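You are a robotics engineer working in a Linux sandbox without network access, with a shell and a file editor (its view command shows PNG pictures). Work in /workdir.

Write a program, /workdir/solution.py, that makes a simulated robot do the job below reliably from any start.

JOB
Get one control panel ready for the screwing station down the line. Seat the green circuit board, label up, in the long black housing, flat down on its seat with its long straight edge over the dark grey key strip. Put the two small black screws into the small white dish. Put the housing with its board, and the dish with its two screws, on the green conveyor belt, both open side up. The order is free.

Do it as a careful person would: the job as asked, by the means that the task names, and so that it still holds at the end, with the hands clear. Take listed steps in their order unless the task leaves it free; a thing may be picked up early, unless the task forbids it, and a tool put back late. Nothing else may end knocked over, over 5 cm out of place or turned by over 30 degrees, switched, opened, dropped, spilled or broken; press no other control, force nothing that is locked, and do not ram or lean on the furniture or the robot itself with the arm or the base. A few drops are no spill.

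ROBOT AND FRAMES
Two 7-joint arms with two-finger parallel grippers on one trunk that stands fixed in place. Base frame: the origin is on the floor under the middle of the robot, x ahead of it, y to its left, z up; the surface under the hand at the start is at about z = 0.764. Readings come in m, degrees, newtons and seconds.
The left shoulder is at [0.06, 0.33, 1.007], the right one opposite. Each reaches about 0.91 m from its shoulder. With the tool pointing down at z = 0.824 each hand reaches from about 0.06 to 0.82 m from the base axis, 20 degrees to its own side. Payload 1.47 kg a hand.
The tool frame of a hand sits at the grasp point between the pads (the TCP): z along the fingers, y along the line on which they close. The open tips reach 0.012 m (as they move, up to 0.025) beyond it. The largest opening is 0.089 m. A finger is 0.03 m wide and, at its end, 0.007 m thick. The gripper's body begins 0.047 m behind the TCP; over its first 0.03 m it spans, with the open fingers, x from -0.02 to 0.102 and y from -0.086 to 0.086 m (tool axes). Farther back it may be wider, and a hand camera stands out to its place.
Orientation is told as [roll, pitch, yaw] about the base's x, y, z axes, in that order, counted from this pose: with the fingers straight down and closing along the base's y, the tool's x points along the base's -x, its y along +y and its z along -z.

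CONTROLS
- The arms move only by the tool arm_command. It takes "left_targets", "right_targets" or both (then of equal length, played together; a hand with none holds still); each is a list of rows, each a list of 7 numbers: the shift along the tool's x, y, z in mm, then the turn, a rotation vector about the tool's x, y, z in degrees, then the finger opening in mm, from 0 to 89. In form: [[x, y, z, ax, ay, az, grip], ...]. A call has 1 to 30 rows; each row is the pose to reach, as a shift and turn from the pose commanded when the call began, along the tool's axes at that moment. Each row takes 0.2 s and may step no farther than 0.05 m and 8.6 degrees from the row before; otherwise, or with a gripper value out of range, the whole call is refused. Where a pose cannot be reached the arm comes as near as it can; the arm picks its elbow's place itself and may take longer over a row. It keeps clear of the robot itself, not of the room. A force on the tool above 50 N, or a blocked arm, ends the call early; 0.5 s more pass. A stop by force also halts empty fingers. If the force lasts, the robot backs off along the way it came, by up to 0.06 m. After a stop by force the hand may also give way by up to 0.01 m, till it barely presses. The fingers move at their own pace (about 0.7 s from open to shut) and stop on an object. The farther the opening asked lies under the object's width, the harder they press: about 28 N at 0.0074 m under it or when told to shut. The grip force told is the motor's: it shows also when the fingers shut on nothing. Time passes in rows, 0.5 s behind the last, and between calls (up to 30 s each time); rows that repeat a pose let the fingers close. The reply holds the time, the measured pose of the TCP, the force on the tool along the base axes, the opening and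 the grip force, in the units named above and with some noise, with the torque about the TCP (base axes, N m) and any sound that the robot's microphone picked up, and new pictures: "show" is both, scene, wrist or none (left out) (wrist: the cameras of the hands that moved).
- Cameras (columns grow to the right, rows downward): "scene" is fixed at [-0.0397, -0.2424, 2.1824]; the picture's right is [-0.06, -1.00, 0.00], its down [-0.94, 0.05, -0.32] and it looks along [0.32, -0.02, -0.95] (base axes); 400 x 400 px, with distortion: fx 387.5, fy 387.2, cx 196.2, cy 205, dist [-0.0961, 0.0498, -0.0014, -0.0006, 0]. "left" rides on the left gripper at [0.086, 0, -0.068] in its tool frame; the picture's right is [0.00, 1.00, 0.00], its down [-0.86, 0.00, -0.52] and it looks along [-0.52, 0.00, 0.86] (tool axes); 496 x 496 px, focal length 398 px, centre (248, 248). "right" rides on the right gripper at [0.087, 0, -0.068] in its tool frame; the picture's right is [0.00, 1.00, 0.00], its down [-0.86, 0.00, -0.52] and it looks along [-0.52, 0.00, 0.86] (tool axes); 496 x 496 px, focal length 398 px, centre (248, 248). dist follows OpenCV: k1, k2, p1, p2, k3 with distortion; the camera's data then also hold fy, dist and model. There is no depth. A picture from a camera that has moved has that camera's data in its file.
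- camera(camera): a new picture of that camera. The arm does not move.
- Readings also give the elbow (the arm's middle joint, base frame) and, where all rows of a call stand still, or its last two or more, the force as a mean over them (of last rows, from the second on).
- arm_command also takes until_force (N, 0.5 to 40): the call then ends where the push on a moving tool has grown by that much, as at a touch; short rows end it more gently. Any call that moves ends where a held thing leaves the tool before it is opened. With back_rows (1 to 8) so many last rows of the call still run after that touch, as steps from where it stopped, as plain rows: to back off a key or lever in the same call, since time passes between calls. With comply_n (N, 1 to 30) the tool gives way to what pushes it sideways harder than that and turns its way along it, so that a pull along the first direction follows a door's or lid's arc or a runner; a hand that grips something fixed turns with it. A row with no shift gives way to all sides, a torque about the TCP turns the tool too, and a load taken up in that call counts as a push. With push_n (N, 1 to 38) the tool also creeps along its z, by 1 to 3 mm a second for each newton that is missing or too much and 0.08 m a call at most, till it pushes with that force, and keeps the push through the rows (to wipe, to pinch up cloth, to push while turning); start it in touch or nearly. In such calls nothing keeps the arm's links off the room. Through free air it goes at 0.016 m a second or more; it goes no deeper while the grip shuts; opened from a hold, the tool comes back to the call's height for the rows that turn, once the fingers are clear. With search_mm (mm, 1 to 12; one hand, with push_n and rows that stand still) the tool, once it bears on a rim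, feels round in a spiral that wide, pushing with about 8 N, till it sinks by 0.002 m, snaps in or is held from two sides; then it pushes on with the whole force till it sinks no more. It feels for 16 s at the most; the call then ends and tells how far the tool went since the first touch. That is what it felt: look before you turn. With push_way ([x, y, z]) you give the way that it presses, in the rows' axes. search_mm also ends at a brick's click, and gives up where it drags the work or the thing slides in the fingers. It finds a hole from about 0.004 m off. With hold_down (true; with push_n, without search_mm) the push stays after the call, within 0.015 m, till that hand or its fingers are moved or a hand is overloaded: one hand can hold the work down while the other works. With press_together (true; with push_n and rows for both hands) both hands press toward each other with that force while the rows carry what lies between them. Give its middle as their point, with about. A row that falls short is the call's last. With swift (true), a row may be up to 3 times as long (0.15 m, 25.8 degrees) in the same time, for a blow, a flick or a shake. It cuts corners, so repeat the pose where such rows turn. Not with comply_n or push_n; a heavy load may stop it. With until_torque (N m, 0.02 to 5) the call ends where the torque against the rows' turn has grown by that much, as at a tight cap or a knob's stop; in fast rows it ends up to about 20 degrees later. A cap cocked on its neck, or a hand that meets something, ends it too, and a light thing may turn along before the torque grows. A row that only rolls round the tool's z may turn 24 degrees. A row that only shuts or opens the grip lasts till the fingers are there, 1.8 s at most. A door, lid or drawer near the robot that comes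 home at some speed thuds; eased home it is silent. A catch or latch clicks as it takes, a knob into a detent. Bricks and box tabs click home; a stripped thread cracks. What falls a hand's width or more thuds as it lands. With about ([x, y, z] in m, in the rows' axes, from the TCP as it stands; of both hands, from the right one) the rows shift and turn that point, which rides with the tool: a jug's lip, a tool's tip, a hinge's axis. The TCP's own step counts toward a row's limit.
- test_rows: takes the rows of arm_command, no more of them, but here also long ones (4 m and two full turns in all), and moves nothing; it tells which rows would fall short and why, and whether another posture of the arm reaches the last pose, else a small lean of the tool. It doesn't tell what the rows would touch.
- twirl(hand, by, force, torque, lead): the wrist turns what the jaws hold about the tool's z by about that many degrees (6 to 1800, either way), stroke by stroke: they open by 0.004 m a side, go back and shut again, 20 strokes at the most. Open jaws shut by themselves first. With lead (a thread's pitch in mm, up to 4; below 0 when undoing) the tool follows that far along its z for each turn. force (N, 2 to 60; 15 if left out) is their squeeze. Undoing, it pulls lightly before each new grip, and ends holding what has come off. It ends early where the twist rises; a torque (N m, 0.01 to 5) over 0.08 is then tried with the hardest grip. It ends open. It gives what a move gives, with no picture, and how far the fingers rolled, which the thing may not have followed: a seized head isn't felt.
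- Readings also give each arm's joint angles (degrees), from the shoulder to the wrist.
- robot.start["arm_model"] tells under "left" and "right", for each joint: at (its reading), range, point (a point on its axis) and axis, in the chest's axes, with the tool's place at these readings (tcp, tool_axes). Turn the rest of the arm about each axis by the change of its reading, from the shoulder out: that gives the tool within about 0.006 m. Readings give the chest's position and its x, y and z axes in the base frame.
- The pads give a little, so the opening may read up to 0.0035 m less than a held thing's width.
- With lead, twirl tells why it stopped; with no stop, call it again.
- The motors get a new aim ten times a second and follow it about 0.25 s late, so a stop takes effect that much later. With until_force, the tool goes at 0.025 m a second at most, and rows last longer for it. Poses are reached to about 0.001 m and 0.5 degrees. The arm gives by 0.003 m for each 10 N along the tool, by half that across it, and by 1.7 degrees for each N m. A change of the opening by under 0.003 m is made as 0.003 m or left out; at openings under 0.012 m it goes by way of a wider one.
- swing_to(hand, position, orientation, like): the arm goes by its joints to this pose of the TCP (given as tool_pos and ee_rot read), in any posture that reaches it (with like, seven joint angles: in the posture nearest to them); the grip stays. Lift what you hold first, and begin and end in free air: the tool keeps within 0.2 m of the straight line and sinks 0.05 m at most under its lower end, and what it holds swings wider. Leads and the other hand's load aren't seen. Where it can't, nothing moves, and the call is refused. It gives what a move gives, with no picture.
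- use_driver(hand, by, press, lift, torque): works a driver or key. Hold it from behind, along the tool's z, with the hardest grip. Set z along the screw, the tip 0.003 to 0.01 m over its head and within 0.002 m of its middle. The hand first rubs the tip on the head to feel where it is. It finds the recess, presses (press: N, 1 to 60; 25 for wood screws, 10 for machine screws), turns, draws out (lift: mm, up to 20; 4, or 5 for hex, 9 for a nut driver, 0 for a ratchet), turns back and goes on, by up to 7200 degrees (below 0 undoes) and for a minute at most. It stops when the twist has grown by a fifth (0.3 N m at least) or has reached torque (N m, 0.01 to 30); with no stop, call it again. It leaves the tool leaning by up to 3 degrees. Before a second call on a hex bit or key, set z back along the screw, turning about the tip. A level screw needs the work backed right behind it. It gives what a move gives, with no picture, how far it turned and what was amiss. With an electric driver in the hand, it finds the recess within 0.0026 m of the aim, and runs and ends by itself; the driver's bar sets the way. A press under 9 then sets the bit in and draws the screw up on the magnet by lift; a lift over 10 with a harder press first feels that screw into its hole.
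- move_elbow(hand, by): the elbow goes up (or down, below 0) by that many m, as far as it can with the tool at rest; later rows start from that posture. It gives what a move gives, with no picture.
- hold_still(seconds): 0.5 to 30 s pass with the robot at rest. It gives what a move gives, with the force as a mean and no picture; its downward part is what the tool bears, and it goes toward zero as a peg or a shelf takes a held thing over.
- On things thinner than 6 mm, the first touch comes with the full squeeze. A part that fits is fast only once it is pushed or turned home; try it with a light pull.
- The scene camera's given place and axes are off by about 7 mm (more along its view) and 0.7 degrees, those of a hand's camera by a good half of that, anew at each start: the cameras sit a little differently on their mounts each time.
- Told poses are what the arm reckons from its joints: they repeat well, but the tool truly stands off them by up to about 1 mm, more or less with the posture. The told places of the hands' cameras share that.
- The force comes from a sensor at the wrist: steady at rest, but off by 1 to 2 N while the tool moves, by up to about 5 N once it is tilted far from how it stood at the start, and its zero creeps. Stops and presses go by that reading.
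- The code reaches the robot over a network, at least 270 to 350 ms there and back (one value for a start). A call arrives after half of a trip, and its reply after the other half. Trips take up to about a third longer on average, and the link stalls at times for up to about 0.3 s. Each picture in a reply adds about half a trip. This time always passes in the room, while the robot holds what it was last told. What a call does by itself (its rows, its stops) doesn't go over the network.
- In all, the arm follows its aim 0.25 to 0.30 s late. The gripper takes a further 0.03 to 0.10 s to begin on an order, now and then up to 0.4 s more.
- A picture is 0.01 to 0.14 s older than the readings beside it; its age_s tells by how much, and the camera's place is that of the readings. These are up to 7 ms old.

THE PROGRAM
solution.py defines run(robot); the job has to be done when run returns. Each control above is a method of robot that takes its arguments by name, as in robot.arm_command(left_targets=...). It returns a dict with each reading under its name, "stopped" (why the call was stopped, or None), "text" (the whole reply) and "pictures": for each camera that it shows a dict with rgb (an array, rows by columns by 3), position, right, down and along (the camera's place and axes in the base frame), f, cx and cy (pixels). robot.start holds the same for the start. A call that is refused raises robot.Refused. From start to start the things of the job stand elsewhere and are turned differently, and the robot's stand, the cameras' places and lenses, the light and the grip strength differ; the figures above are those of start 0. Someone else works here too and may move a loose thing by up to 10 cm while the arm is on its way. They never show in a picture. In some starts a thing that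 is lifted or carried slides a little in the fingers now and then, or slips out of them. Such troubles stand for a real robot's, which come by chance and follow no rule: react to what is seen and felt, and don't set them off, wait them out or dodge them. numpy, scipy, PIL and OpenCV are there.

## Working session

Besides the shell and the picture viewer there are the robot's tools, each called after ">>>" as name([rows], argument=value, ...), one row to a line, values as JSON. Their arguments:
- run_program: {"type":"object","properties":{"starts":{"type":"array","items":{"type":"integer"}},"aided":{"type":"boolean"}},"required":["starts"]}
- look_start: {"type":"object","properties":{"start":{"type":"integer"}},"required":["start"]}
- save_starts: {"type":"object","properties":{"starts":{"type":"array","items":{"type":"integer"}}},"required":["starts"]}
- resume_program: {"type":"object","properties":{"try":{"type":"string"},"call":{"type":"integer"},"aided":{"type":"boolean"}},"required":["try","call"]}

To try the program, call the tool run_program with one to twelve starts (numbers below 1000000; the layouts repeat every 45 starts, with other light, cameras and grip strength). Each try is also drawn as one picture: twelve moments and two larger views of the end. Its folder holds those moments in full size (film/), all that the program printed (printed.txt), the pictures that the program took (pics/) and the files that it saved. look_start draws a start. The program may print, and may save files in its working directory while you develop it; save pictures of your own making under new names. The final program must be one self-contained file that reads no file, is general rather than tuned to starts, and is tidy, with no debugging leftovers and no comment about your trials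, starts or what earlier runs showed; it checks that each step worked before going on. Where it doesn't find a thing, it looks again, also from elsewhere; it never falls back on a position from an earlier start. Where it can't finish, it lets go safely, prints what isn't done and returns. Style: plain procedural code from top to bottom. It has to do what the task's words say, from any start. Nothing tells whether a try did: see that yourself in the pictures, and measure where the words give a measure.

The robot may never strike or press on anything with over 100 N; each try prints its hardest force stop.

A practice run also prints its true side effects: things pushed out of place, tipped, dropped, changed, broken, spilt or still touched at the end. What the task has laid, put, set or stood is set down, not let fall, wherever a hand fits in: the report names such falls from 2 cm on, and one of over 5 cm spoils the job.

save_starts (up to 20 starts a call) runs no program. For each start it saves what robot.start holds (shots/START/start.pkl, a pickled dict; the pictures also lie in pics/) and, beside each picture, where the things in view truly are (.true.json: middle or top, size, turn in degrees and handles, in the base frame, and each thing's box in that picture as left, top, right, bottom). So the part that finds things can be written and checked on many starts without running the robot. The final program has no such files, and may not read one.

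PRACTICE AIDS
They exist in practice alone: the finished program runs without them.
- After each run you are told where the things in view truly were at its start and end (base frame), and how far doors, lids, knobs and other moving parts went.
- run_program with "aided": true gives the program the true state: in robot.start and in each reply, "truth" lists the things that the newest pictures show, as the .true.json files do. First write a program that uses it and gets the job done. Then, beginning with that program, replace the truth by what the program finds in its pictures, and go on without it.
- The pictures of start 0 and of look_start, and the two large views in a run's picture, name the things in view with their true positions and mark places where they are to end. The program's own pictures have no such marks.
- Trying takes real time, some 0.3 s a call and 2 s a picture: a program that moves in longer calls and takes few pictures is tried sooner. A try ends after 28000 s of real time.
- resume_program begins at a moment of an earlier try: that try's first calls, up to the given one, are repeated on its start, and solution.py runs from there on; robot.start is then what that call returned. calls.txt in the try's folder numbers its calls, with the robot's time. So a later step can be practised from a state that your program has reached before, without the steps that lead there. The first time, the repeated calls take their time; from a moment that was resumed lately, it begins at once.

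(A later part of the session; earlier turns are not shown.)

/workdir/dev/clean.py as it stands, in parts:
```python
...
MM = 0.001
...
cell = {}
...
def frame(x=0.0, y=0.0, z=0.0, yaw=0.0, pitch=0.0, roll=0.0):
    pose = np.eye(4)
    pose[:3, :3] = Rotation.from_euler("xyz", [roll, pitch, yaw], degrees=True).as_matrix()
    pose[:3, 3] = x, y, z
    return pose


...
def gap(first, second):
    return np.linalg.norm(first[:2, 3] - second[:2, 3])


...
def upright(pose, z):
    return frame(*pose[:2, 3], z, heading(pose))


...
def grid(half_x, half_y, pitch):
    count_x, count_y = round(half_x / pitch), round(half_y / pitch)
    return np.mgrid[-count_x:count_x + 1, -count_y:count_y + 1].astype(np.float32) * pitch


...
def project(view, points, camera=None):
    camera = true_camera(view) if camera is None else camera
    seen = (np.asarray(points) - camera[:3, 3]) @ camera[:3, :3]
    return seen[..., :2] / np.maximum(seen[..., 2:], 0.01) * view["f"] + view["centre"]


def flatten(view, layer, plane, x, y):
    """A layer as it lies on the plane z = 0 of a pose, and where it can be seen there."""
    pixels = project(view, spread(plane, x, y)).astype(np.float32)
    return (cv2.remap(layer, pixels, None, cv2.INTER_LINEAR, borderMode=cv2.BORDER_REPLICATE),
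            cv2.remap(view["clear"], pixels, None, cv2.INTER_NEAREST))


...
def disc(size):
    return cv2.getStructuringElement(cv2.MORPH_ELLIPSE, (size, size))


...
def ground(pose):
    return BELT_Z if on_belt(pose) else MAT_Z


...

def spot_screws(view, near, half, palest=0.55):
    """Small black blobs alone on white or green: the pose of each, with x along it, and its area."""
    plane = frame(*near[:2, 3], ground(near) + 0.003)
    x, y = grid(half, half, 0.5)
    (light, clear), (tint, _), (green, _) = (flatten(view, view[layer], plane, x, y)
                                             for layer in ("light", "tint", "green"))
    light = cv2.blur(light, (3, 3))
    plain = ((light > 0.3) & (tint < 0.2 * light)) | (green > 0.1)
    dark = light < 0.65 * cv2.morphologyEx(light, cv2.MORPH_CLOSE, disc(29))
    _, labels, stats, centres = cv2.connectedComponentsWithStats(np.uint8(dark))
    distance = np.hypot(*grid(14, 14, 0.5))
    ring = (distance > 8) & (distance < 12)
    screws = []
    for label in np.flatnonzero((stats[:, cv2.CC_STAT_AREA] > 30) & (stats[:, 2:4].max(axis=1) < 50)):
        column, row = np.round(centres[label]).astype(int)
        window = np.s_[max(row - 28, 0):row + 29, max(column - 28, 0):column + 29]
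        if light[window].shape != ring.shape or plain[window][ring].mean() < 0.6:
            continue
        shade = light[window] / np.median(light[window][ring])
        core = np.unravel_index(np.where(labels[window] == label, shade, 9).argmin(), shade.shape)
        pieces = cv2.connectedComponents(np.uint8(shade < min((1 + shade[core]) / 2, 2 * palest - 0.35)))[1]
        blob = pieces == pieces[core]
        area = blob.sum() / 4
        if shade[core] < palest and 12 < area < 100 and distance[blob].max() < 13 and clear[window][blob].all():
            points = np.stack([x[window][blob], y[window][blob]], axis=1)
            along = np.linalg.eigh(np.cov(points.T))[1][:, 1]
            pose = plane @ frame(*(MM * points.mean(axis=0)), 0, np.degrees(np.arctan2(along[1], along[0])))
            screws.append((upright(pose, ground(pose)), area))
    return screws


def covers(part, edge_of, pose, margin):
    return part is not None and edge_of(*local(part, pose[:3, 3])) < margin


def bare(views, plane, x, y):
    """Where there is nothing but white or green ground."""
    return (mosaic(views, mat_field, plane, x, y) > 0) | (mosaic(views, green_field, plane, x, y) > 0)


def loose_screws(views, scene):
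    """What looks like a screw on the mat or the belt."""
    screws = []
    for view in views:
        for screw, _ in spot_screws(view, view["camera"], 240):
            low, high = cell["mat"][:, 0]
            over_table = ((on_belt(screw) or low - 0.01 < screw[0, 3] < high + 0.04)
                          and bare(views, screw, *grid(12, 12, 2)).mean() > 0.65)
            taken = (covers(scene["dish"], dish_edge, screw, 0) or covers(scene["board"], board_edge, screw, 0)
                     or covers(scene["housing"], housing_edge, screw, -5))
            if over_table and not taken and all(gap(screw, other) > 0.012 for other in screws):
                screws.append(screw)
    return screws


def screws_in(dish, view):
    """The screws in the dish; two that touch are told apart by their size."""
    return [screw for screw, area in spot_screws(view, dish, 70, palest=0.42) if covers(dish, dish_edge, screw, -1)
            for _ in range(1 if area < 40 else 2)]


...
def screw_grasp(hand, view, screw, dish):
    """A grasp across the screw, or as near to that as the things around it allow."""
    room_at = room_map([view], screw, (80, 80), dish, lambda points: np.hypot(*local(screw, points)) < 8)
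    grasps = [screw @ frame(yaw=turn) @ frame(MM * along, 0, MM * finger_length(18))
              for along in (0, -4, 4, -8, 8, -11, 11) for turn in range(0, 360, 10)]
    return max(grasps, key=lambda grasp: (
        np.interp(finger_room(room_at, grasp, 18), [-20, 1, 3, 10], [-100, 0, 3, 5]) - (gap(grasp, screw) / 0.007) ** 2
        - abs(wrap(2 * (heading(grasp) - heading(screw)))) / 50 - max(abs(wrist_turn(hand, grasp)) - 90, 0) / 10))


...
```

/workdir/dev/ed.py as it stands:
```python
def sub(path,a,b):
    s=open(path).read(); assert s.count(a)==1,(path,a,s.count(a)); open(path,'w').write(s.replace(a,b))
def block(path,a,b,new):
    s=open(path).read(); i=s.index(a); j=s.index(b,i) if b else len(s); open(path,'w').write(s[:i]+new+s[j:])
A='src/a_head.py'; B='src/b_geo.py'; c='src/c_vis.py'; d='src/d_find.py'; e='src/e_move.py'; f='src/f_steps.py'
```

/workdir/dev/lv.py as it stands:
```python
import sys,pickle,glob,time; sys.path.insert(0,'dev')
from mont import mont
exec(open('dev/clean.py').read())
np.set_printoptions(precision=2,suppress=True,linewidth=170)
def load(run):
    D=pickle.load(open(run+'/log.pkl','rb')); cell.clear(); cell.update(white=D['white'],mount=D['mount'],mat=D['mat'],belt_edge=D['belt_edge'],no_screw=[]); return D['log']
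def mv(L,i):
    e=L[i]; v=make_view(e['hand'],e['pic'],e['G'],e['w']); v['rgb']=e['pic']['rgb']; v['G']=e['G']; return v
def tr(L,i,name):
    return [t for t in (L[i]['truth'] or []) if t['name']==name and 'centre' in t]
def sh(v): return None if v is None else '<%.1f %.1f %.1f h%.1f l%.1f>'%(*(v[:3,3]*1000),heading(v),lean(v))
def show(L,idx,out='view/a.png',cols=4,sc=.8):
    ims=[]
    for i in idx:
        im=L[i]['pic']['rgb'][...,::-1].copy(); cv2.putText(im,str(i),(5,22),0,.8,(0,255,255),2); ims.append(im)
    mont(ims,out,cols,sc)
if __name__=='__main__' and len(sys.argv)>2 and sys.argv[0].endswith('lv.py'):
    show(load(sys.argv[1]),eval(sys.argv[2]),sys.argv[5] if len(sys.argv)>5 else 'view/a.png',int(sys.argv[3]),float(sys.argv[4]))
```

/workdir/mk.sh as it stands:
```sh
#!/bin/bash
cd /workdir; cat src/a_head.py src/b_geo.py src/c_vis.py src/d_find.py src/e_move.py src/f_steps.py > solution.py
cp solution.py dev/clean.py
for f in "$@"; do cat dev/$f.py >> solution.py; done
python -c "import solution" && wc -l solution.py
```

View /workdir/view/a.png

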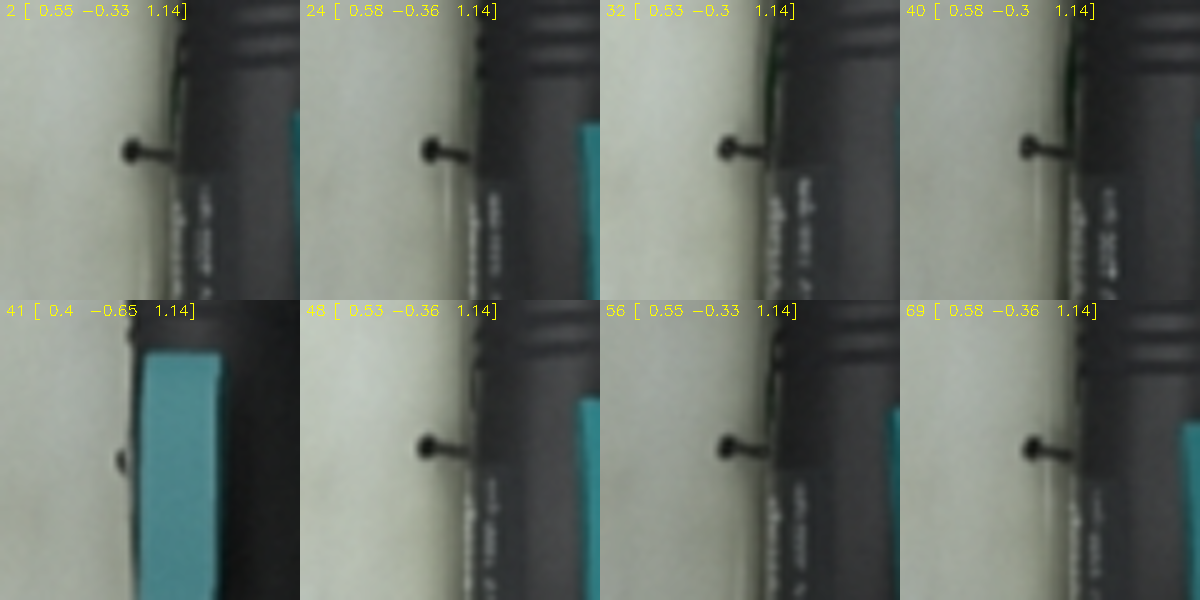

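```bash
cd /workdir && cp dev/clean.py dev/old.py && cat > /tmp/e8.py <<'E'
exec(open('dev/ed.py').read())
block(d,'def spot_screws','def covers','''def spot_screws(view, near, half, palest=0.55):
    """Small black blobs on white or green: the pose of each, with x along it, and its area.

    A blob at a larger dark thing counts only if it stands well out from it.
    """
    plane = frame(*near[:2, 3], ground(near) + 0.003)
    x, y = grid(half, half, 0.5)
    (light, clear), (tint, _), (green, _) = (flatten(view, view[layer], plane, x, y)
                                             for layer in ("light", "tint", "green"))
    light = cv2.blur(light, (3, 3))
    plain = ((light > 0.3) & (tint < 0.2 * light)) | (green > 0.1)
    bulk = cv2.morphologyEx(np.uint8((light < 0.4) & (green < 0.1)), cv2.MORPH_OPEN, disc(21))
    apart = cv2.distanceTransform(1 - bulk, cv2.DIST_L2, 5) / 2
    behind = cv2.morphologyEx(light, cv2.MORPH_CLOSE, disc(29))
    _, labels, stats, centres = cv2.connectedComponentsWithStats(np.uint8((light < 0.65 * behind) & (apart > 1)))
    distance = np.hypot(*grid(14, 14, 0.5))
    screws = []
    for label in np.flatnonzero((stats[:, cv2.CC_STAT_AREA] > 30) & (stats[:, 2:4].max(axis=1) < 50)):
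        column, row = np.round(centres[label]).astype(int)
        window = np.s_[max(row - 28, 0):row + 29, max(column - 28, 0):column + 29]
        if light[window].shape != distance.shape:
            continue
        ring = (distance > 8) & (distance < 12) & (apart[window] > 1)
        if ring.mean() < 0.13 or plain[window][ring].mean() < 0.6:
            continue
        shade = light[window] / np.minimum(np.median(light[window][ring]), behind[window] + 0.02)
        core = np.unravel_index(np.where(labels[window] == label, shade, 9).argmin(), shade.shape)
        black = (shade < min((1 + shade[core]) / 2, 2 * palest - 0.35)) & (apart[window] > 1)
        pieces = cv2.connectedComponents(np.uint8(black))[1]
        blob = pieces == pieces[core]
        area = blob.sum() / 4
        if (shade[core] < palest and 12 < area < 100 and distance[blob].max() < 13
                and apart[window][blob].max() > 5.5 and clear[window][blob].all()):
            points = np.stack([x[window][blob], y[window][blob]], axis=1)
            along = np.linalg.eigh(np.cov(points.T))[1][:, 1]
            pose = plane @ frame(*(MM * points.mean(axis=0)), 0, np.degrees(np.arctan2(along[1], along[0])))
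            screws.append((upright(pose, ground(pose)), area))
    return screws


''')
sub(d,'grid(12, 12, 2)).mean() > 0.65)','grid(12, 12, 2)).mean() > 0.5)')
sub(f,'(0, -4, 4, -8, 8, -11, 11)','(0, -4, 4, -8, 8, -11, 11, -13, 13)')
E
python /tmp/e8.py && ./mk.sh dbg && cat > dev/t17.py <<'E'
exec(open('dev/lv.py').read().split("if __name__")[0])
import re,os
from multiprocessing import Pool
OLD={}; exec(open('dev/old.py').read(),OLD)
def one(r):
    try: L=load(r)
    except Exception: return []
    if not L or L[0]['t']>30 or not L[0]['truth'] or cell['belt_edge'] is None: return []
    OLD['cell'].update(cell); out=[]
    def part(i,n,yaw=90):
        t=tr(L,i,n); return frame(*t[0]['centre'][:2],.76,t[0]['yaw']+yaw) if t else None
    sc={k:next((p for p in (part(i,n) for i in range(4)) if p is not None),None) for k,n in (('dish','screw dish'),('board','circuit board'),('housing','panel housing'))}
    V=[mv(L,i) for i in range(4)]; T=[np.array(t['centre']) for i in range(7) for t in tr(L,i,'small black screw')]
    def tag(ss): return [('T' if any(np.linalg.norm(s[:2,3]-t[:2])<.008 for t in T) else 'F(%.0f,%.0f)'%tuple(s[:2,3]*1000)) for s in ss]
    a,b=tag(OLD['loose_screws'](V,sc)),tag(loose_screws(V,sc))
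    if sorted(a)!=['T','T'] or sorted(b)!=['T','T']: out.append(f'{r[5:]} old {"".join(a)} new {"".join(b)}')
    for i,e in enumerate(L[:60]):
        dd=part(i,'screw dish')
        if dd is None or e['w']<80: continue
        v=mv(L,i); dd=upright(dd,ground(dd))
        if np.linalg.norm(project(v,dd[:3,3])-248)<25 and v['camera'][2,3]<1.06:
            a,b=len(OLD['screws_in'](dd,v)),len(screws_in(dd,v)); n=sum(gap(frame(*t['centre']),dd)<.04 and t['centre'][2]>.764 for t in tr(L,i,'small black screw'))
            out.append('ok' if a==b==n else f'{r[5:]} pic {i} dish old {a} new {b} true {n}')
    return out
with Pool(os.cpu_count()) as p: R=sum(p.map(one,sorted(glob.glob(sys.argv[1]))),[])
print(R.count('ok'),'dish views agree'); print('\n'.join(x for x in R if x!='ok'))
E
nproc; timeout 560 python dev/t17.py 'runs/0[12]*'
```

```text
1284 solution.py
2
177 dish views agree
010_start10 old TT new F(438,1)TF(443,-27)T
010_start6 old TT new F(692,-89)F(443,-173)TT
011_start11 old T new TTF(511,-462)
011_start12 old TT new TF(641,-40)T
011_start13 old TT new F(437,21)TT
011_start17 old TT new F(691,-90)TF(444,-173)F(581,25)T
012_start11 old T new TT
012_start13 old TT new F(437,21)TTF(340,-493)
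012_start14 old TT new TTF(345,-491)
012_start17 old TT new F(690,-89)TF(444,-174)F(685,-40)TF(458,-545)
012_start18 old TTF(451,-490) new TTF(445,-121)F(539,109)F(451,-490)
013_start16 old TT new TF(696,-36)T
013_start18 old TT new TTF(450,-491)
013_start19 old TT new TF(592,-35)TF(610,-495)
013_start20 old TT new F(693,-89)F(445,-172)TT
017_start21 old TT new F(641,-86)TTF(389,-543)
017_start24 old TT new TF(693,-43)TF(448,-494)
017_start25 old TT new TF(642,-35)T
017_start27 old TT new TTF(451,-489)
017_start28 old TF(587,326)T new TF(587,326)TF(585,-37)F(607,-76)F(341,-542)
017_start30 old TT new TTF(451,-494)
019_start27 old TT new TTF(450,-490)
020_start28 old TF(587,326)T new TF(587,326)TF(342,-542)
023_start24 old TT new TF(693,-43)TF(449,-493)
023_start31 old TT new F(642,-41)TT
023_start32 old TT new F(539,-87)F(695,-86)F(447,-172)TT
023_start33 old TT new TTF(452,-492)
023_start34 old T new T
023_start35 old TT new TTF(693,-91)F(445,-173)
023_start36 old F(589,325)TT new F(589,325)F(592,-92)TTF(342,-544)
```

```bash
cd /workdir && ls && wc -l src/* && cat mk.sh && cat src/a_head.py src/b_geo.py
```

```text
dev
mk.sh
pics
runs
shots
solution.py
src
start0
view
   59 src/a_head.py
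  111 src/b_geo.py
  228 src/c_vis.py
  197 src/d_find.py
  179 src/e_move.py
  455 src/f_steps.py
 1229 total
#!/bin/bash
cd /workdir; cat src/a_head.py src/b_geo.py src/c_vis.py src/d_find.py src/e_move.py src/f_steps.py > solution.py
cp solution.py dev/clean.py
for f in "$@"; do cat dev/$f.py >> solution.py; done
python -c "import solution" && wc -l solution.py
"""Gets one control panel and its two screws ready on the conveyor belt.

Poses are 4 x 4 matrices in the base frame, in metres. A hand's pose has its origin at the
TCP, z up into the wrist, x toward the hand's camera and y along the line on which the
fingers close. A part's pose has its origin under the part's middle, where it stands, and
y along its length. The shapes of the parts and the finger openings are in millimetres.
"""
from collections import Counter

import cv2
import numpy as np
from scipy.optimize import least_squares
from scipy.spatial.transform import Rotation

MM = 0.001
MAT_Z = 0.760
BELT_Z = 0.764
SAFE_Z = 0.90
CARRY = 0.042
ROUNDS = 16
PATIENCE = 6

SHOULDER = {"left": np.array([0.06, 0.33]), "right": np.array([0.06, -0.33])}
PARK = {"left": (0.33, 0.42, 1.06, -90), "right": (0.36, -0.55, 1.06, -30)}
REACH = 0.68
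CAMERA_AT = np.array([0.086, 0.0, 0.068])
CAMERA_SLANT = 31.1
TOOL_SIGNS = np.array([1, -1, -1, 1, -1, -1])

# The housing has its key strip, and the board its long straight edge, on the side of +x.
BOSSES = [(21.7, -70.3, 14.6), (21.7, 67.8, 14.6), (13.6, -24.2, 14.6), (13.6, 22.2, 14.6),
          (28.3, -24.3, 14.6), (28.4, 22.3, 14.6), (-12.8, -38.3, 14.6), (-12.8, -2.3, 14.6),
          (-12.8, 34.7, 14.6)]
POSTS = [(-16.9, -108.2, 28.6), (26.1, -119.1, 22.6), (25.7, -80.2, 29.8), (-13.8, 55.6, 30.6),
         (-13.8, 106.7, 30.4), (27.7, 78.6, 29.9), (27.7, 108.5, 28.0)]
KEYS = [(21.2, y, 11.1) for y in (-57.2, -34.5, -12.3, 10.5, 32.2, 54.6)]
SEAT_AT = np.array([1.5, 0.3, 11.9])
BOARD_TOP = 4.1
CONNECTOR_GRIP = np.array([-5.0, -50.5, 28.6])
HOLES = [(19.8, 67.9), (19.8, -70.2), (11.8, 22.3), (26.4, 22.3), (11.8, -24.4), (26.4, -24.4),
         (-14.8, 34.8), (-14.8, -2.3), (-14.8, -38.4)]
# Edges of the board and of its label: start, end, number of points, heading away from the green.
STRAIGHT_EDGE = [((29.15, -68), (29.15, 68), 18, 0)]
OTHER_EDGES = [((-29.15, -42), (-29.15, 38), 11, 180),
               ((14, -73.75), (25, -73.75), 3, -90), ((14, 73.6), (25, 73.6), 3, 90),
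               ((8.9, -68), (8.9, -62), 2, 180), ((8.9, 55), (8.9, 68), 3, 180),
               ((-18, 48.3), (2, 48.3), 4, 90), ((-7.1, -19), (-7.1, 23), 6, 0),
               ((4.75, -19), (4.75, 23), 6, 180), ((-3.5, -23.3), (1.2, -23.3), 2, 90),
               ((-3.5, 27.0), (1.2, 27.0), 2, -90)]
RIM = [((28.8, -32), (28.8, 32), 9, 0), ((-28.8, -32), (-28.8, 32), 9, 180),
       ((-20, 41.3), (20, 41.3), 6, 90), ((-20, -41.3), (20, -41.3), 6, -90)]
DISH_HEIGHT = 0.018
DISH_FLOOR = 0.0025

cell = {}


class Setback(Exception):
    """A step did not work out; it has to begin again with a new look."""


# ---------------------------------------------------------------- poses and shapes

def frame(x=0.0, y=0.0, z=0.0, yaw=0.0, pitch=0.0, roll=0.0):
    pose = np.eye(4)
    pose[:3, :3] = Rotation.from_euler("xyz", [roll, pitch, yaw], degrees=True).as_matrix()
    pose[:3, 3] = x, y, z
    return pose


def shifted(step):
    """The pose for a shift (mm) followed by a rotation vector (degrees)."""
    pose = frame(*(MM * np.asarray(step[:3])))
    pose[:3, :3] = Rotation.from_rotvec(step[3:], degrees=True).as_matrix()
    return pose


def step_between(start, end):
    """The shift (mm) and the rotation vector (degrees) from one pose to another."""
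    change = np.linalg.inv(start) @ end
    return np.r_[change[:3, 3] / MM, Rotation.from_matrix(change[:3, :3]).as_rotvec(degrees=True)]


def apply(pose, points):
    return np.asarray(points) @ pose[:3, :3].T + pose[:3, 3]


def heading(pose):
    return np.degrees(np.arctan2(pose[1, 0], pose[0, 0]))


def lean(pose):
    return np.degrees(np.arccos(np.clip(pose[2, 2], -1, 1)))


def wrap(angle):
    return (angle + 180) % 360 - 180


def gap(first, second):
    return np.linalg.norm(first[:2, 3] - second[:2, 3])


def raised(pose, height):
    return frame(z=height) @ pose


def upright(pose, z):
    return frame(*pose[:2, 3], z, heading(pose))


def local(pose, points):
    """The x and y (mm) of points of the base frame in a pose's own axes."""
    inside = apply(np.linalg.inv(pose), points) / MM
    return inside[..., 0], inside[..., 1]


def grid(half_x, half_y, pitch):
    count_x, count_y = round(half_x / pitch), round(half_y / pitch)
    return np.mgrid[-count_x:count_x + 1, -count_y:count_y + 1].astype(np.float32) * pitch


def spread(pose, x, y):
    """The reverse of local."""
    return apply(pose, MM * np.stack([x, y, 0 * x], axis=-1))


def box(x, y, half_x, half_y, corner=0.0):
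    """Distance from a rectangle with rounded corners, below 0 inside it."""
    u, v = np.abs(x) - half_x + corner, np.abs(y) - half_y + corner
    return np.hypot(np.maximum(u, 0), np.maximum(v, 0)) + np.minimum(np.maximum(u, v), 0) - corner


def board_edge(x, y):
    body = np.maximum(box(x, y + 2.8, 29.3, 51.3), (np.abs(y + 2.8) - x - 73.6) * 0.707)
    return np.minimum(body, box(x - 19.0, y, 10.3, 73.9, 2.5))


def board_print(x, y):
    """Distance from the label and the connector, which are not green."""
    return np.minimum(box(x + 1.15, y - 1.85, 5.85, 25.15, 1.0), box(x + 4.0, y + 50.0, 16.0, 5.0))


def housing_edge(x, y):
    return box(x, y, 35.0, 127.0)


def dish_edge(x, y):
    return box(x, y, 30.0, 42.5, 6.0)


def board_stencil(x, y):
    edge = board_edge(x, y)
    return np.where(edge < 0, np.where(board_print(x, y) < 0, -2.5, 1.0), -1.0 * (edge < 10))


def housing_stencil(x, y):
    edge = housing_edge(x, y)
    return np.where(edge < 0, np.where(np.abs(y) > 76, 1.0, 0.15), -1.0 * (edge < 10))


def dish_stencil(x, y):
    off_rim = np.abs(dish_edge(x, y) + 1.2)
    return np.where(off_rim < 1.3, 1.0, -0.4 * (off_rim > 2.0) * (off_rim < 5.0))


def ring_stencil(inner, outer):
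    distance = np.hypot(*grid(outer + 1.3, outer + 1.3, 0.2))
    ring = ((distance >= inner) & (distance < outer)).astype(np.float32)
    return cv2.GaussianBlur(ring, (0, 0), 1.5)
```

```bash
cd /workdir && cat src/c_vis.py src/d_find.py
```

```text
# ---------------------------------------------------------------- pictures

def make_view(hand, picture, pose, opening):
    """A picture as layers of light and greenness, with its camera and a mask of the fingers."""
    rgb = picture["rgb"].astype(np.float32)
    if hand not in cell["white"]:
        total = rgb.sum(axis=2)
        low, high = np.percentile(total, [65, 90])
        cell["white"][hand] = np.median(rgb[(total >= low) & (total <= high)], axis=0)
    red, green, blue = np.moveaxis(rgb / cell["white"][hand], 2, 0)
    camera = frame(*picture["position"])
    axes = np.stack([picture["right"], picture["down"], picture["along"]], axis=1)
    camera[:3, :3] = Rotation.from_matrix(axes).as_matrix()
    view = {"hand": hand, "camera": camera, "f": picture["f"],
            "centre": np.array([picture["cx"], picture["cy"]]) - 0.5,
            "red": red, "light": (red + green + blue) / 3, "green": green - (red + blue) / 2,
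            "tint": np.maximum(np.abs(red - green), np.abs(blue - green))}
    hidden = np.zeros(red.shape, np.uint8)
    for side in (-1, 1):
        for link in (((14, 7, 0), (16, 17, 48)), ((17, 20, 45), (20, 40, 72))):
            corners = [(front * x, side * (opening / 2 + y), z - finger_length(opening))
                       for x, outer, z in link for y in (0, outer) for front in (-1, 1)]
            pixels = project(view, apply(pose, MM * np.array(corners)))
            cv2.fillConvexPoly(hidden, cv2.convexHull(pixels.astype(np.int32)), 1)
    margin = 15 if hand in cell["mount"] else 49
    view["clear"] = 1 - cv2.dilate(hidden, np.ones((margin, margin))).astype(np.float32)
    return view


def finger_length(opening):
    """How far the finger tips reach beyond the TCP (mm)."""
    return np.interp(opening, [30, 50, 70, 89], [24.7, 22.6, 18.3, 12.0])


def true_camera(view):
    return view["camera"] @ cell["mount"].get(view["hand"], np.eye(4))


def project(view, points, camera=None):
    camera = true_camera(view) if camera is None else camera
    seen = (np.asarray(points) - camera[:3, 3]) @ camera[:3, :3]
    return seen[..., :2] / np.maximum(seen[..., 2:], 0.01) * view["f"] + view["centre"]


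def flatten(view, layer, plane, x, y):
    """A layer as it lies on the plane z = 0 of a pose, and where it can be seen there."""
    pixels = project(view, spread(plane, x, y)).astype(np.float32)
    return (cv2.remap(layer, pixels, None, cv2.INTER_LINEAR, borderMode=cv2.BORDER_REPLICATE),
            cv2.remap(view["clear"], pixels, None, cv2.INTER_NEAREST))


def soft(value, low, high):
    """From -1 at low to 1 at high."""
    return np.clip(2 * (value - low) / (high - low) - 1, -1, 1).astype(np.float32)


def disc(size):
    return cv2.getStructuringElement(cv2.MORPH_ELLIPSE, (size, size))


def greenness(view):
    return soft(view["green"] / (view["light"] + 0.1), 0.05, 0.25)


def green_field(view, plane, x, y):
    return flatten(view, greenness(view), plane, x, y)


def dark_field(view, plane, x, y):
    """What is black; the floor in front of the table and what the board hides do not count."""
    dark, clear = flatten(view, soft(-view["light"], -0.6, -0.3), plane, x, y)
    green, _ = green_field(view, plane, x, y)
    eye = true_camera(view)[:3, 3]
    points = (eye + (spread(plane, x, y) - eye) * (eye[2] - MAT_Z) / (eye[2] - plane[2, 3]))[..., :2]
    low, high = cell["mat"]
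    floor = (points[..., 0] < low[0] + 0.005) & (points[..., 1] > cell["belt_edge"])
    board = (green > 0) & ((points > low) & (points < high)).all(axis=-1)
    return np.minimum(dark, -green), clear * ~floor * ~board


def rim_field(view, plane, x, y):
    light, clear = flatten(view, view["light"], plane, x, y)
    ridge = cv2.morphologyEx(light, cv2.MORPH_TOPHAT, disc(7))
    return np.clip(ridge / 0.08, 0, 1) * (light > 0.5), clear


def mat_field(view, plane, x, y):
    return flatten(view, soft(view["light"] - 2 * view["tint"], 0.35, 0.55), plane, x, y)


def mosaic(views, field, plane, x, y):
    """The mean of a field over the views that see each point; 0 where none does."""
    parts = [field(view, plane, x, y) for view in views]
    return sum(value * clear for value, clear in parts) / np.maximum(sum(clear for _, clear in parts), 1)


def sweep(views, field, stencil, plane, half, pitch, yaws):
    """Where and how well a stencil fits best on a level plane, over the given turns."""
    x, y = grid(*half, pitch)
    seen = mosaic(views, field, plane, x, y)
    u, v = grid(145, 145, pitch)
    size = np.hypot(u, v)[stencil(u, v) != 0].max()
    u, v = grid(size, size, pitch)
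    best = -np.inf, None
    for yaw in yaws:
        cos, sin = np.cos(np.radians(yaw)), np.sin(np.radians(yaw))
        kernel = stencil(cos * u + sin * v, cos * v - sin * u).astype(np.float32)
        kernel /= np.abs(kernel).sum()
        scores = cv2.filter2D(seen, -1, kernel, borderType=cv2.BORDER_CONSTANT)
        at = np.unravel_index(scores.argmax(), scores.shape)
        if scores[at] > best[0]:
            best = scores[at], plane @ frame(MM * x[at], MM * y[at], 0, yaw)
    return best


def match_rings(view, pose, rings, search):
    """The round marks of a part that show within search mm of their place.

    Each match is the mark's point on the part, its pixel, and the ways in which it counts.
    """
    matches = []
    for point, layer, stencil in rings:
        half = 0.2 * (len(stencil) // 2)
        plane = pose @ frame(*(MM * np.array(point)))
        patch, clear = flatten(view, view[layer], plane, *grid(half + search, half + search, 0.2))
        scores = cv2.matchTemplate(patch, stencil, cv2.TM_CCOEFF_NORMED)
        row, column = np.unravel_index(scores.argmax(), scores.shape)
        whole = clear[row:row + len(stencil), column:column + len(stencil)].all()
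        within = 0 < row < len(scores) - 1 and 0 < column < len(scores) - 1
        if scores[row, column] > 0.55 and whole and within:
            shift = 0.2 * MM * (np.array([row, column]) - len(scores) // 2)
            matches.append((point, project(view, apply(plane, [*shift, 0])), np.eye(2)))
    return matches


def line_match(view, point, plane, shift):
    """A match for a point on a line, which counts only across that line."""
    pixel, further = project(view, apply(plane, [[MM * shift, 0, 0], [MM * shift, MM, 0]]))
    way = (further - pixel) / np.linalg.norm(further - pixel)
    return point, pixel, np.eye(2) - np.outer(way, way)


def profile(view, layer, plane, search):
    """A layer along the x of a plane in tenths of a mm, to 2.4 mm beyond the search."""
    patch, clear = flatten(view, view[layer], plane, *grid(search + 2.4, 2.0, 0.1))
    return cv2.GaussianBlur(patch.mean(axis=1), (0, 0), 1.5).ravel(), clear.all(axis=1)


def match_edges(view, pose, edges, search):
    """The same for points where the board's green gives way to its pale border or its label."""
    matches = []
    for point, outward in edges:
        plane = pose @ frame(*(MM * np.array(point)), outward)
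        (red, clear), (green, _) = (profile(view, layer, plane, search) for layer in ("red", "green"))
        at = np.arange(24, len(red) - 24)
        rise, drop = red[at + 3] - red[at - 3], green[at - 12] - green[at + 24]
        best = (rise * np.clip(drop, 0, 0.1)).argmax()
        if min(rise[best], drop[best]) > 0.04 and 0 < best < len(at) - 1 and clear[best + 14:best + 34].all():
            matches.append(line_match(view, point, plane, 0.1 * best - search))
    return matches


def match_rim(view, pose, rim, search):
    """The same for points on the bright rim of the dish."""
    matches = []
    for point, outward in rim:
        plane = pose @ frame(*(MM * np.array(point)), outward)
        light, clear = profile(view, "light", plane, search)
        at = np.arange(24, len(light) - 24)
        inner, outer = light[at] - light[at - 20], light[at] - light[at + 20]
        best = (np.minimum(inner, 0.15) + np.minimum(outer, 0.15) + np.minimum(inner, outer)).argmax()
        if min(inner[best], outer[best]) > 0.02 and 0 < best < len(at) - 1 and clear[best + 4:best + 44].all():
            matches.append(line_match(view, point, plane, 0.1 * best - search))
    return matches


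def fit_part(views, pose, marks, freedom, searches=(5, 2), mount_freedom=(0,) * 6):
    """Fits a part's pose to its marks; returns it with the number of marks that agree.

    freedom tells how far the pose may be off (mm, degrees). With mount_freedom the way in
    which the camera sits on its mount is fitted, too.
    """
    hand, first = views[0]["hand"], pose
    mount = cell["mount"].get(hand, np.eye(4))
    scale = np.r_[freedom, mount_freedom]

    def misses(unknown):
        step = unknown * scale
        part, seat = first @ shifted(step[:6]), mount @ shifted(step[6:])
        return np.concatenate([
            np.einsum("nij,nj->ni", ways, project(view, apply(part, MM * points), view["camera"] @ seat) - pixels)
            for view, points, pixels, ways in found])

    def errors(unknown):
        miss = misses(unknown)
        damped = miss / (1 + (miss ** 2).sum(axis=1, keepdims=True) / softness ** 2) ** 0.4
        return np.r_[damped.ravel() / 0.4, unknown]

    unknown = np.zeros(12)
    for search in searches:
        found = []
        for view in views:
            matches = [hit for match, items in marks for hit in match(view, pose, items, search)]
            if matches:
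                found.append((view, *map(np.array, zip(*matches))))
        if not found:
            return first, 0
        for softness in (3.0 * search, 1.0):
            unknown = least_squares(errors, unknown, max_nfev=30).x
        pose = first @ shifted(unknown[:6] * scale[:6])
        if any(mount_freedom):
            cell["mount"][hand] = mount @ shifted(unknown[6:] * scale[6:])
    return pose, int((np.linalg.norm(misses(unknown), axis=1) < 1.5).sum())


def along_lines(lines, z):
    return [((x, y, z), outward) for start, end, count, outward in lines for x, y in np.linspace(start, end, count)]


HOUSING_MARKS = [(match_rings, [(point, "light", ring_stencil(*radii)) for points, radii in (
    (BOSSES, (1.0, 2.2)), (POSTS, (1.2, 2.6)), (KEYS, (0.0, 3.6))) for point in points])]
# In the housing, the wall hides the board's straight edge.
SEATED_MARKS = [(match_rings, [((*hole, BOARD_TOP), "green", -ring_stencil(0.0, 1.45)) for hole in HOLES]),
                (match_edges, along_lines(OTHER_EDGES, BOARD_TOP))]
BOARD_MARKS = SEATED_MARKS + [(match_edges, along_lines(STRAIGHT_EDGE, BOARD_TOP))]
DISH_MARKS = [(match_rim, along_lines(RIM, DISH_HEIGHT / MM))]


# ---------------------------------------------------------------- finding the things

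def on_belt(pose, edge_of=None):
    """Whether a part's middle, or with its outline all of it, lies over the belt."""
    if edge_of is None:
        return pose[1, 3] < cell["belt_edge"]
    x, y = grid(40, 130, 5)
    return spread(pose, x, y)[edge_of(x, y) <= 0][:, 1].max() < cell["belt_edge"] - 0.015


def ground(pose):
    return BELT_Z if on_belt(pose) else MAT_Z


def lane():
    """The x along which things pass between the mat and the belt, in front of the screwdriver."""
    return cell["mat"][0, 0] + 0.04


def find_belt_edge(view):
    """The y at which the wide green belt begins."""
    plane = frame(*view["camera"][:2, 3], BELT_Z)
    x, y = grid(60, 220, 2)
    green = (mosaic([view], green_field, plane, x + 100, y) > 0).mean(axis=0) > 0.5
    first = green.argmax()
    edge = first + np.argmin(np.r_[green[first:], False])
    if not first + 80 < edge < len(green):
        raise Setback("the edge of the belt is not in sight")
    return plane[1, 3] + MM * y[0, edge]


def find_mat(views, plane, half):
    """The lowest and the highest x and y of the white mat."""
    x, y = grid(*half, 3)
    white = cv2.morphologyEx(np.uint8(mosaic(views, mat_field, plane, x, y) > 0), cv2.MORPH_OPEN, disc(9))
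    rows, columns = (np.flatnonzero(count > 0.35 * count.max()) for count in (white.sum(axis=1), white.sum(axis=0)))
    if len(rows) < 50 or len(columns) < 50:
        raise Setback("the mat is not in sight")
    return spread(plane, x, y)[rows[[0, -1]], columns[[0, -1]], :2]


def spot_board(views, near, half, pitch):
    score, pose = sweep(views, green_field, board_stencil, upright(near, near[2, 3] + MM * BOARD_TOP),
                        half, pitch, range(0, 360, 4))
    return raised(pose, -MM * BOARD_TOP) if score > 0.4 else None


def spot_housing(views, near, half, pitch):
    score, pose = sweep(views, dark_field, housing_stencil, upright(near, MAT_Z + 0.026),
                        half, pitch, range(-90, 90, 2))
    return upright(pose, ground(pose)) if score > 0.3 else None


def spot_dish(views):
    """Where the dish's rim fits best in any of the views."""
    fits = [sweep([view], rim_field, dish_stencil, frame(*view["camera"][:2, 3], BELT_Z + DISH_HEIGHT),
                  (240, 240), 1, range(-90, 90, 3)) for view in views]
    dish = max(fits, key=lambda fit: fit[0])[1]
    return upright(dish, ground(dish))


def measure_dish(views, near):
    """The dish's pose, or None; it takes several views to tell whether it lies askew."""
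    freedom = (5, 5, 6, 6, 6, 3) if len(views) > 1 else (5, 5, 0.5, 0.1, 0.1, 3)
    guesses = [upright(near, ground(near))] + [spot_dish([view]) for view in views]
    dish, agree = max((fit_part(views, guess, DISH_MARKS, freedom, (6, 3, 1.5)) for guess in guesses),
                      key=lambda fit: fit[1])
    return dish if agree >= 18 * len(views) else None


def measure_board(views, near):
    """The board's whole pose, also where it lies askew, or None."""
    board = spot_board(views[:1], near, (170, 170), 1.5)
    if board is not None:
        board, agree = fit_part(views, board, BOARD_MARKS, (8, 8, 20, 10, 10, 4), (5, 3, 1.5))
        if agree >= 24 * len(views):
            return board
    return None


def without_green(view):
    return dict(view, clear=view["clear"] * (cv2.blur(view["green"], (3, 3)) < 0.1))


def measure_housing(views, near, hints=()):
    """The housing's whole pose, with the key strip on the side of +x, or None."""
    guesses, outline = list(hints), spot_housing(views, near, (220, 220), 1.5)
    if outline is not None:
        guesses += [outline @ frame(MM * aside, yaw=turn) for aside in (0, -6, 6) for turn in (0, 180)]
    views = [without_green(view) for view in views]
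    fits = [fit_part(views, guess, HOUSING_MARKS, (8, 8, 10, 4, 4, 3), (6, 4, 2)) for guess in guesses]
    housing, agree = max(fits, key=lambda fit: fit[1], default=(None, 0))
    return housing if agree >= 4 + 2 * len(views) else None


def off_seat(board, housing):
    """How far (mm, degrees) the board is off its seat, along and about each axis."""
    return np.abs(step_between(housing @ frame(*(MM * SEAT_AT)), board))


def is_seated(views, board, housing, slack=1.0):
    board, agree = fit_part(views, board, SEATED_MARKS, (3, 3, 3, 3, 3, 3), (3, 1.5))
    return agree >= 15 * len(views) and (off_seat(board, housing) < slack * np.array([3, 3, 1.2, 1, 1.8, 2])).all()


def spot_screws(view, near, half, palest=0.55):
    """Small black blobs on white or green: the pose of each, with x along it, and its area.

    A blob at a larger dark thing counts only if it stands well out from it.
    """
    plane = frame(*near[:2, 3], ground(near) + 0.003)
    x, y = grid(half, half, 0.5)
    (light, clear), (tint, _), (green, _) = (flatten(view, view[layer], plane, x, y)
                                             for layer in ("light", "tint", "green"))
    light = cv2.blur(light, (3, 3))
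    plain = ((light > 0.3) & (tint < 0.2 * light)) | (green > 0.1)
    bulk = cv2.morphologyEx(np.uint8((light < 0.4) & (green < 0.1)), cv2.MORPH_OPEN, disc(21))
    apart = cv2.distanceTransform(1 - bulk, cv2.DIST_L2, 5) / 2
    behind = cv2.morphologyEx(light, cv2.MORPH_CLOSE, disc(29))
    _, labels, stats, centres = cv2.connectedComponentsWithStats(np.uint8((light < 0.65 * behind) & (apart > 1)))
    distance = np.hypot(*grid(14, 14, 0.5))
    screws = []
    for label in np.flatnonzero((stats[:, cv2.CC_STAT_AREA] > 30) & (stats[:, 2:4].max(axis=1) < 50)):
        column, row = np.round(centres[label]).astype(int)
        window = np.s_[max(row - 28, 0):row + 29, max(column - 28, 0):column + 29]
        if light[window].shape != distance.shape:
            continue
        ring = (distance > 8) & (distance < 12) & (apart[window] > 1)
        if ring.mean() < 0.13 or plain[window][ring].mean() < 0.6:
            continue
        shade = light[window] / np.minimum(np.median(light[window][ring]), behind[window] + 0.02)
        core = np.unravel_index(np.where(labels[window] == label, shade, 9).argmin(), shade.shape)
        black = (shade < min((1 + shade[core]) / 2, 2 * palest - 0.35)) & (apart[window] > 1)
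        pieces = cv2.connectedComponents(np.uint8(black))[1]
        blob = pieces == pieces[core]
        area = blob.sum() / 4
        if (shade[core] < palest and 12 < area < 100 and distance[blob].max() < 13
                and apart[window][blob].max() > 5.5 and clear[window][blob].all()):
            points = np.stack([x[window][blob], y[window][blob]], axis=1)
            along = np.linalg.eigh(np.cov(points.T))[1][:, 1]
            pose = plane @ frame(*(MM * points.mean(axis=0)), 0, np.degrees(np.arctan2(along[1], along[0])))
            screws.append((upright(pose, ground(pose)), area))
    return screws


def covers(part, edge_of, pose, margin):
    return part is not None and edge_of(*local(part, pose[:3, 3])) < margin


def bare(views, plane, x, y):
    """Where there is nothing but white or green ground."""
    return (mosaic(views, mat_field, plane, x, y) > 0) | (mosaic(views, green_field, plane, x, y) > 0)


def loose_screws(views, scene):
    """What looks like a screw on the mat or the belt."""
    screws = []
    for view in views:
        for screw, _ in spot_screws(view, view["camera"], 240):
            low, high = cell["mat"][:, 0]
            over_table = ((on_belt(screw) or low - 0.01 < screw[0, 3] < high + 0.04)
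                          and bare(views, screw, *grid(12, 12, 2)).mean() > 0.5)
            taken = (covers(scene["dish"], dish_edge, screw, 0) or covers(scene["board"], board_edge, screw, 0)
                     or covers(scene["housing"], housing_edge, screw, -5))
            if over_table and not taken and all(gap(screw, other) > 0.012 for other in screws):
                screws.append(screw)
    return screws


def screws_in(dish, view):
    """The screws in the dish; two that touch are told apart by their size."""
    return [screw for screw, area in spot_screws(view, dish, 70, palest=0.42) if covers(dish, dish_edge, screw, -1)
            for _ in range(1 if area < 40 else 2)]


def room_map(views, near, half, dish, mine):
    """A function that tells how far (mm) points are from all that is no bare mat or belt.

    Within such things it is below 0. mine tells which points belong to the thing that is to be moved.
    """
    plane = frame(*near[:2, 3], ground(near))
    x, y = grid(*half, 1)
    points = spread(plane, x, y)
    free = cv2.medianBlur(np.uint8(bare(views, plane, x, y)), 3) > 0
    if dish is not None:
        free &= dish_edge(*local(dish, points)) > 0
    free = np.uint8(free | mine(points))
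    room = cv2.distanceTransform(free, cv2.DIST_L2, 5) - cv2.distanceTransform(1 - free, cv2.DIST_L2, 5)

    def room_at(places):
        rows, columns = (np.clip(np.round(value + size).astype(int), 0, 2 * size)
                         for value, size in zip(local(plane, places), half))
        return room[rows, columns]

    return room_at
```

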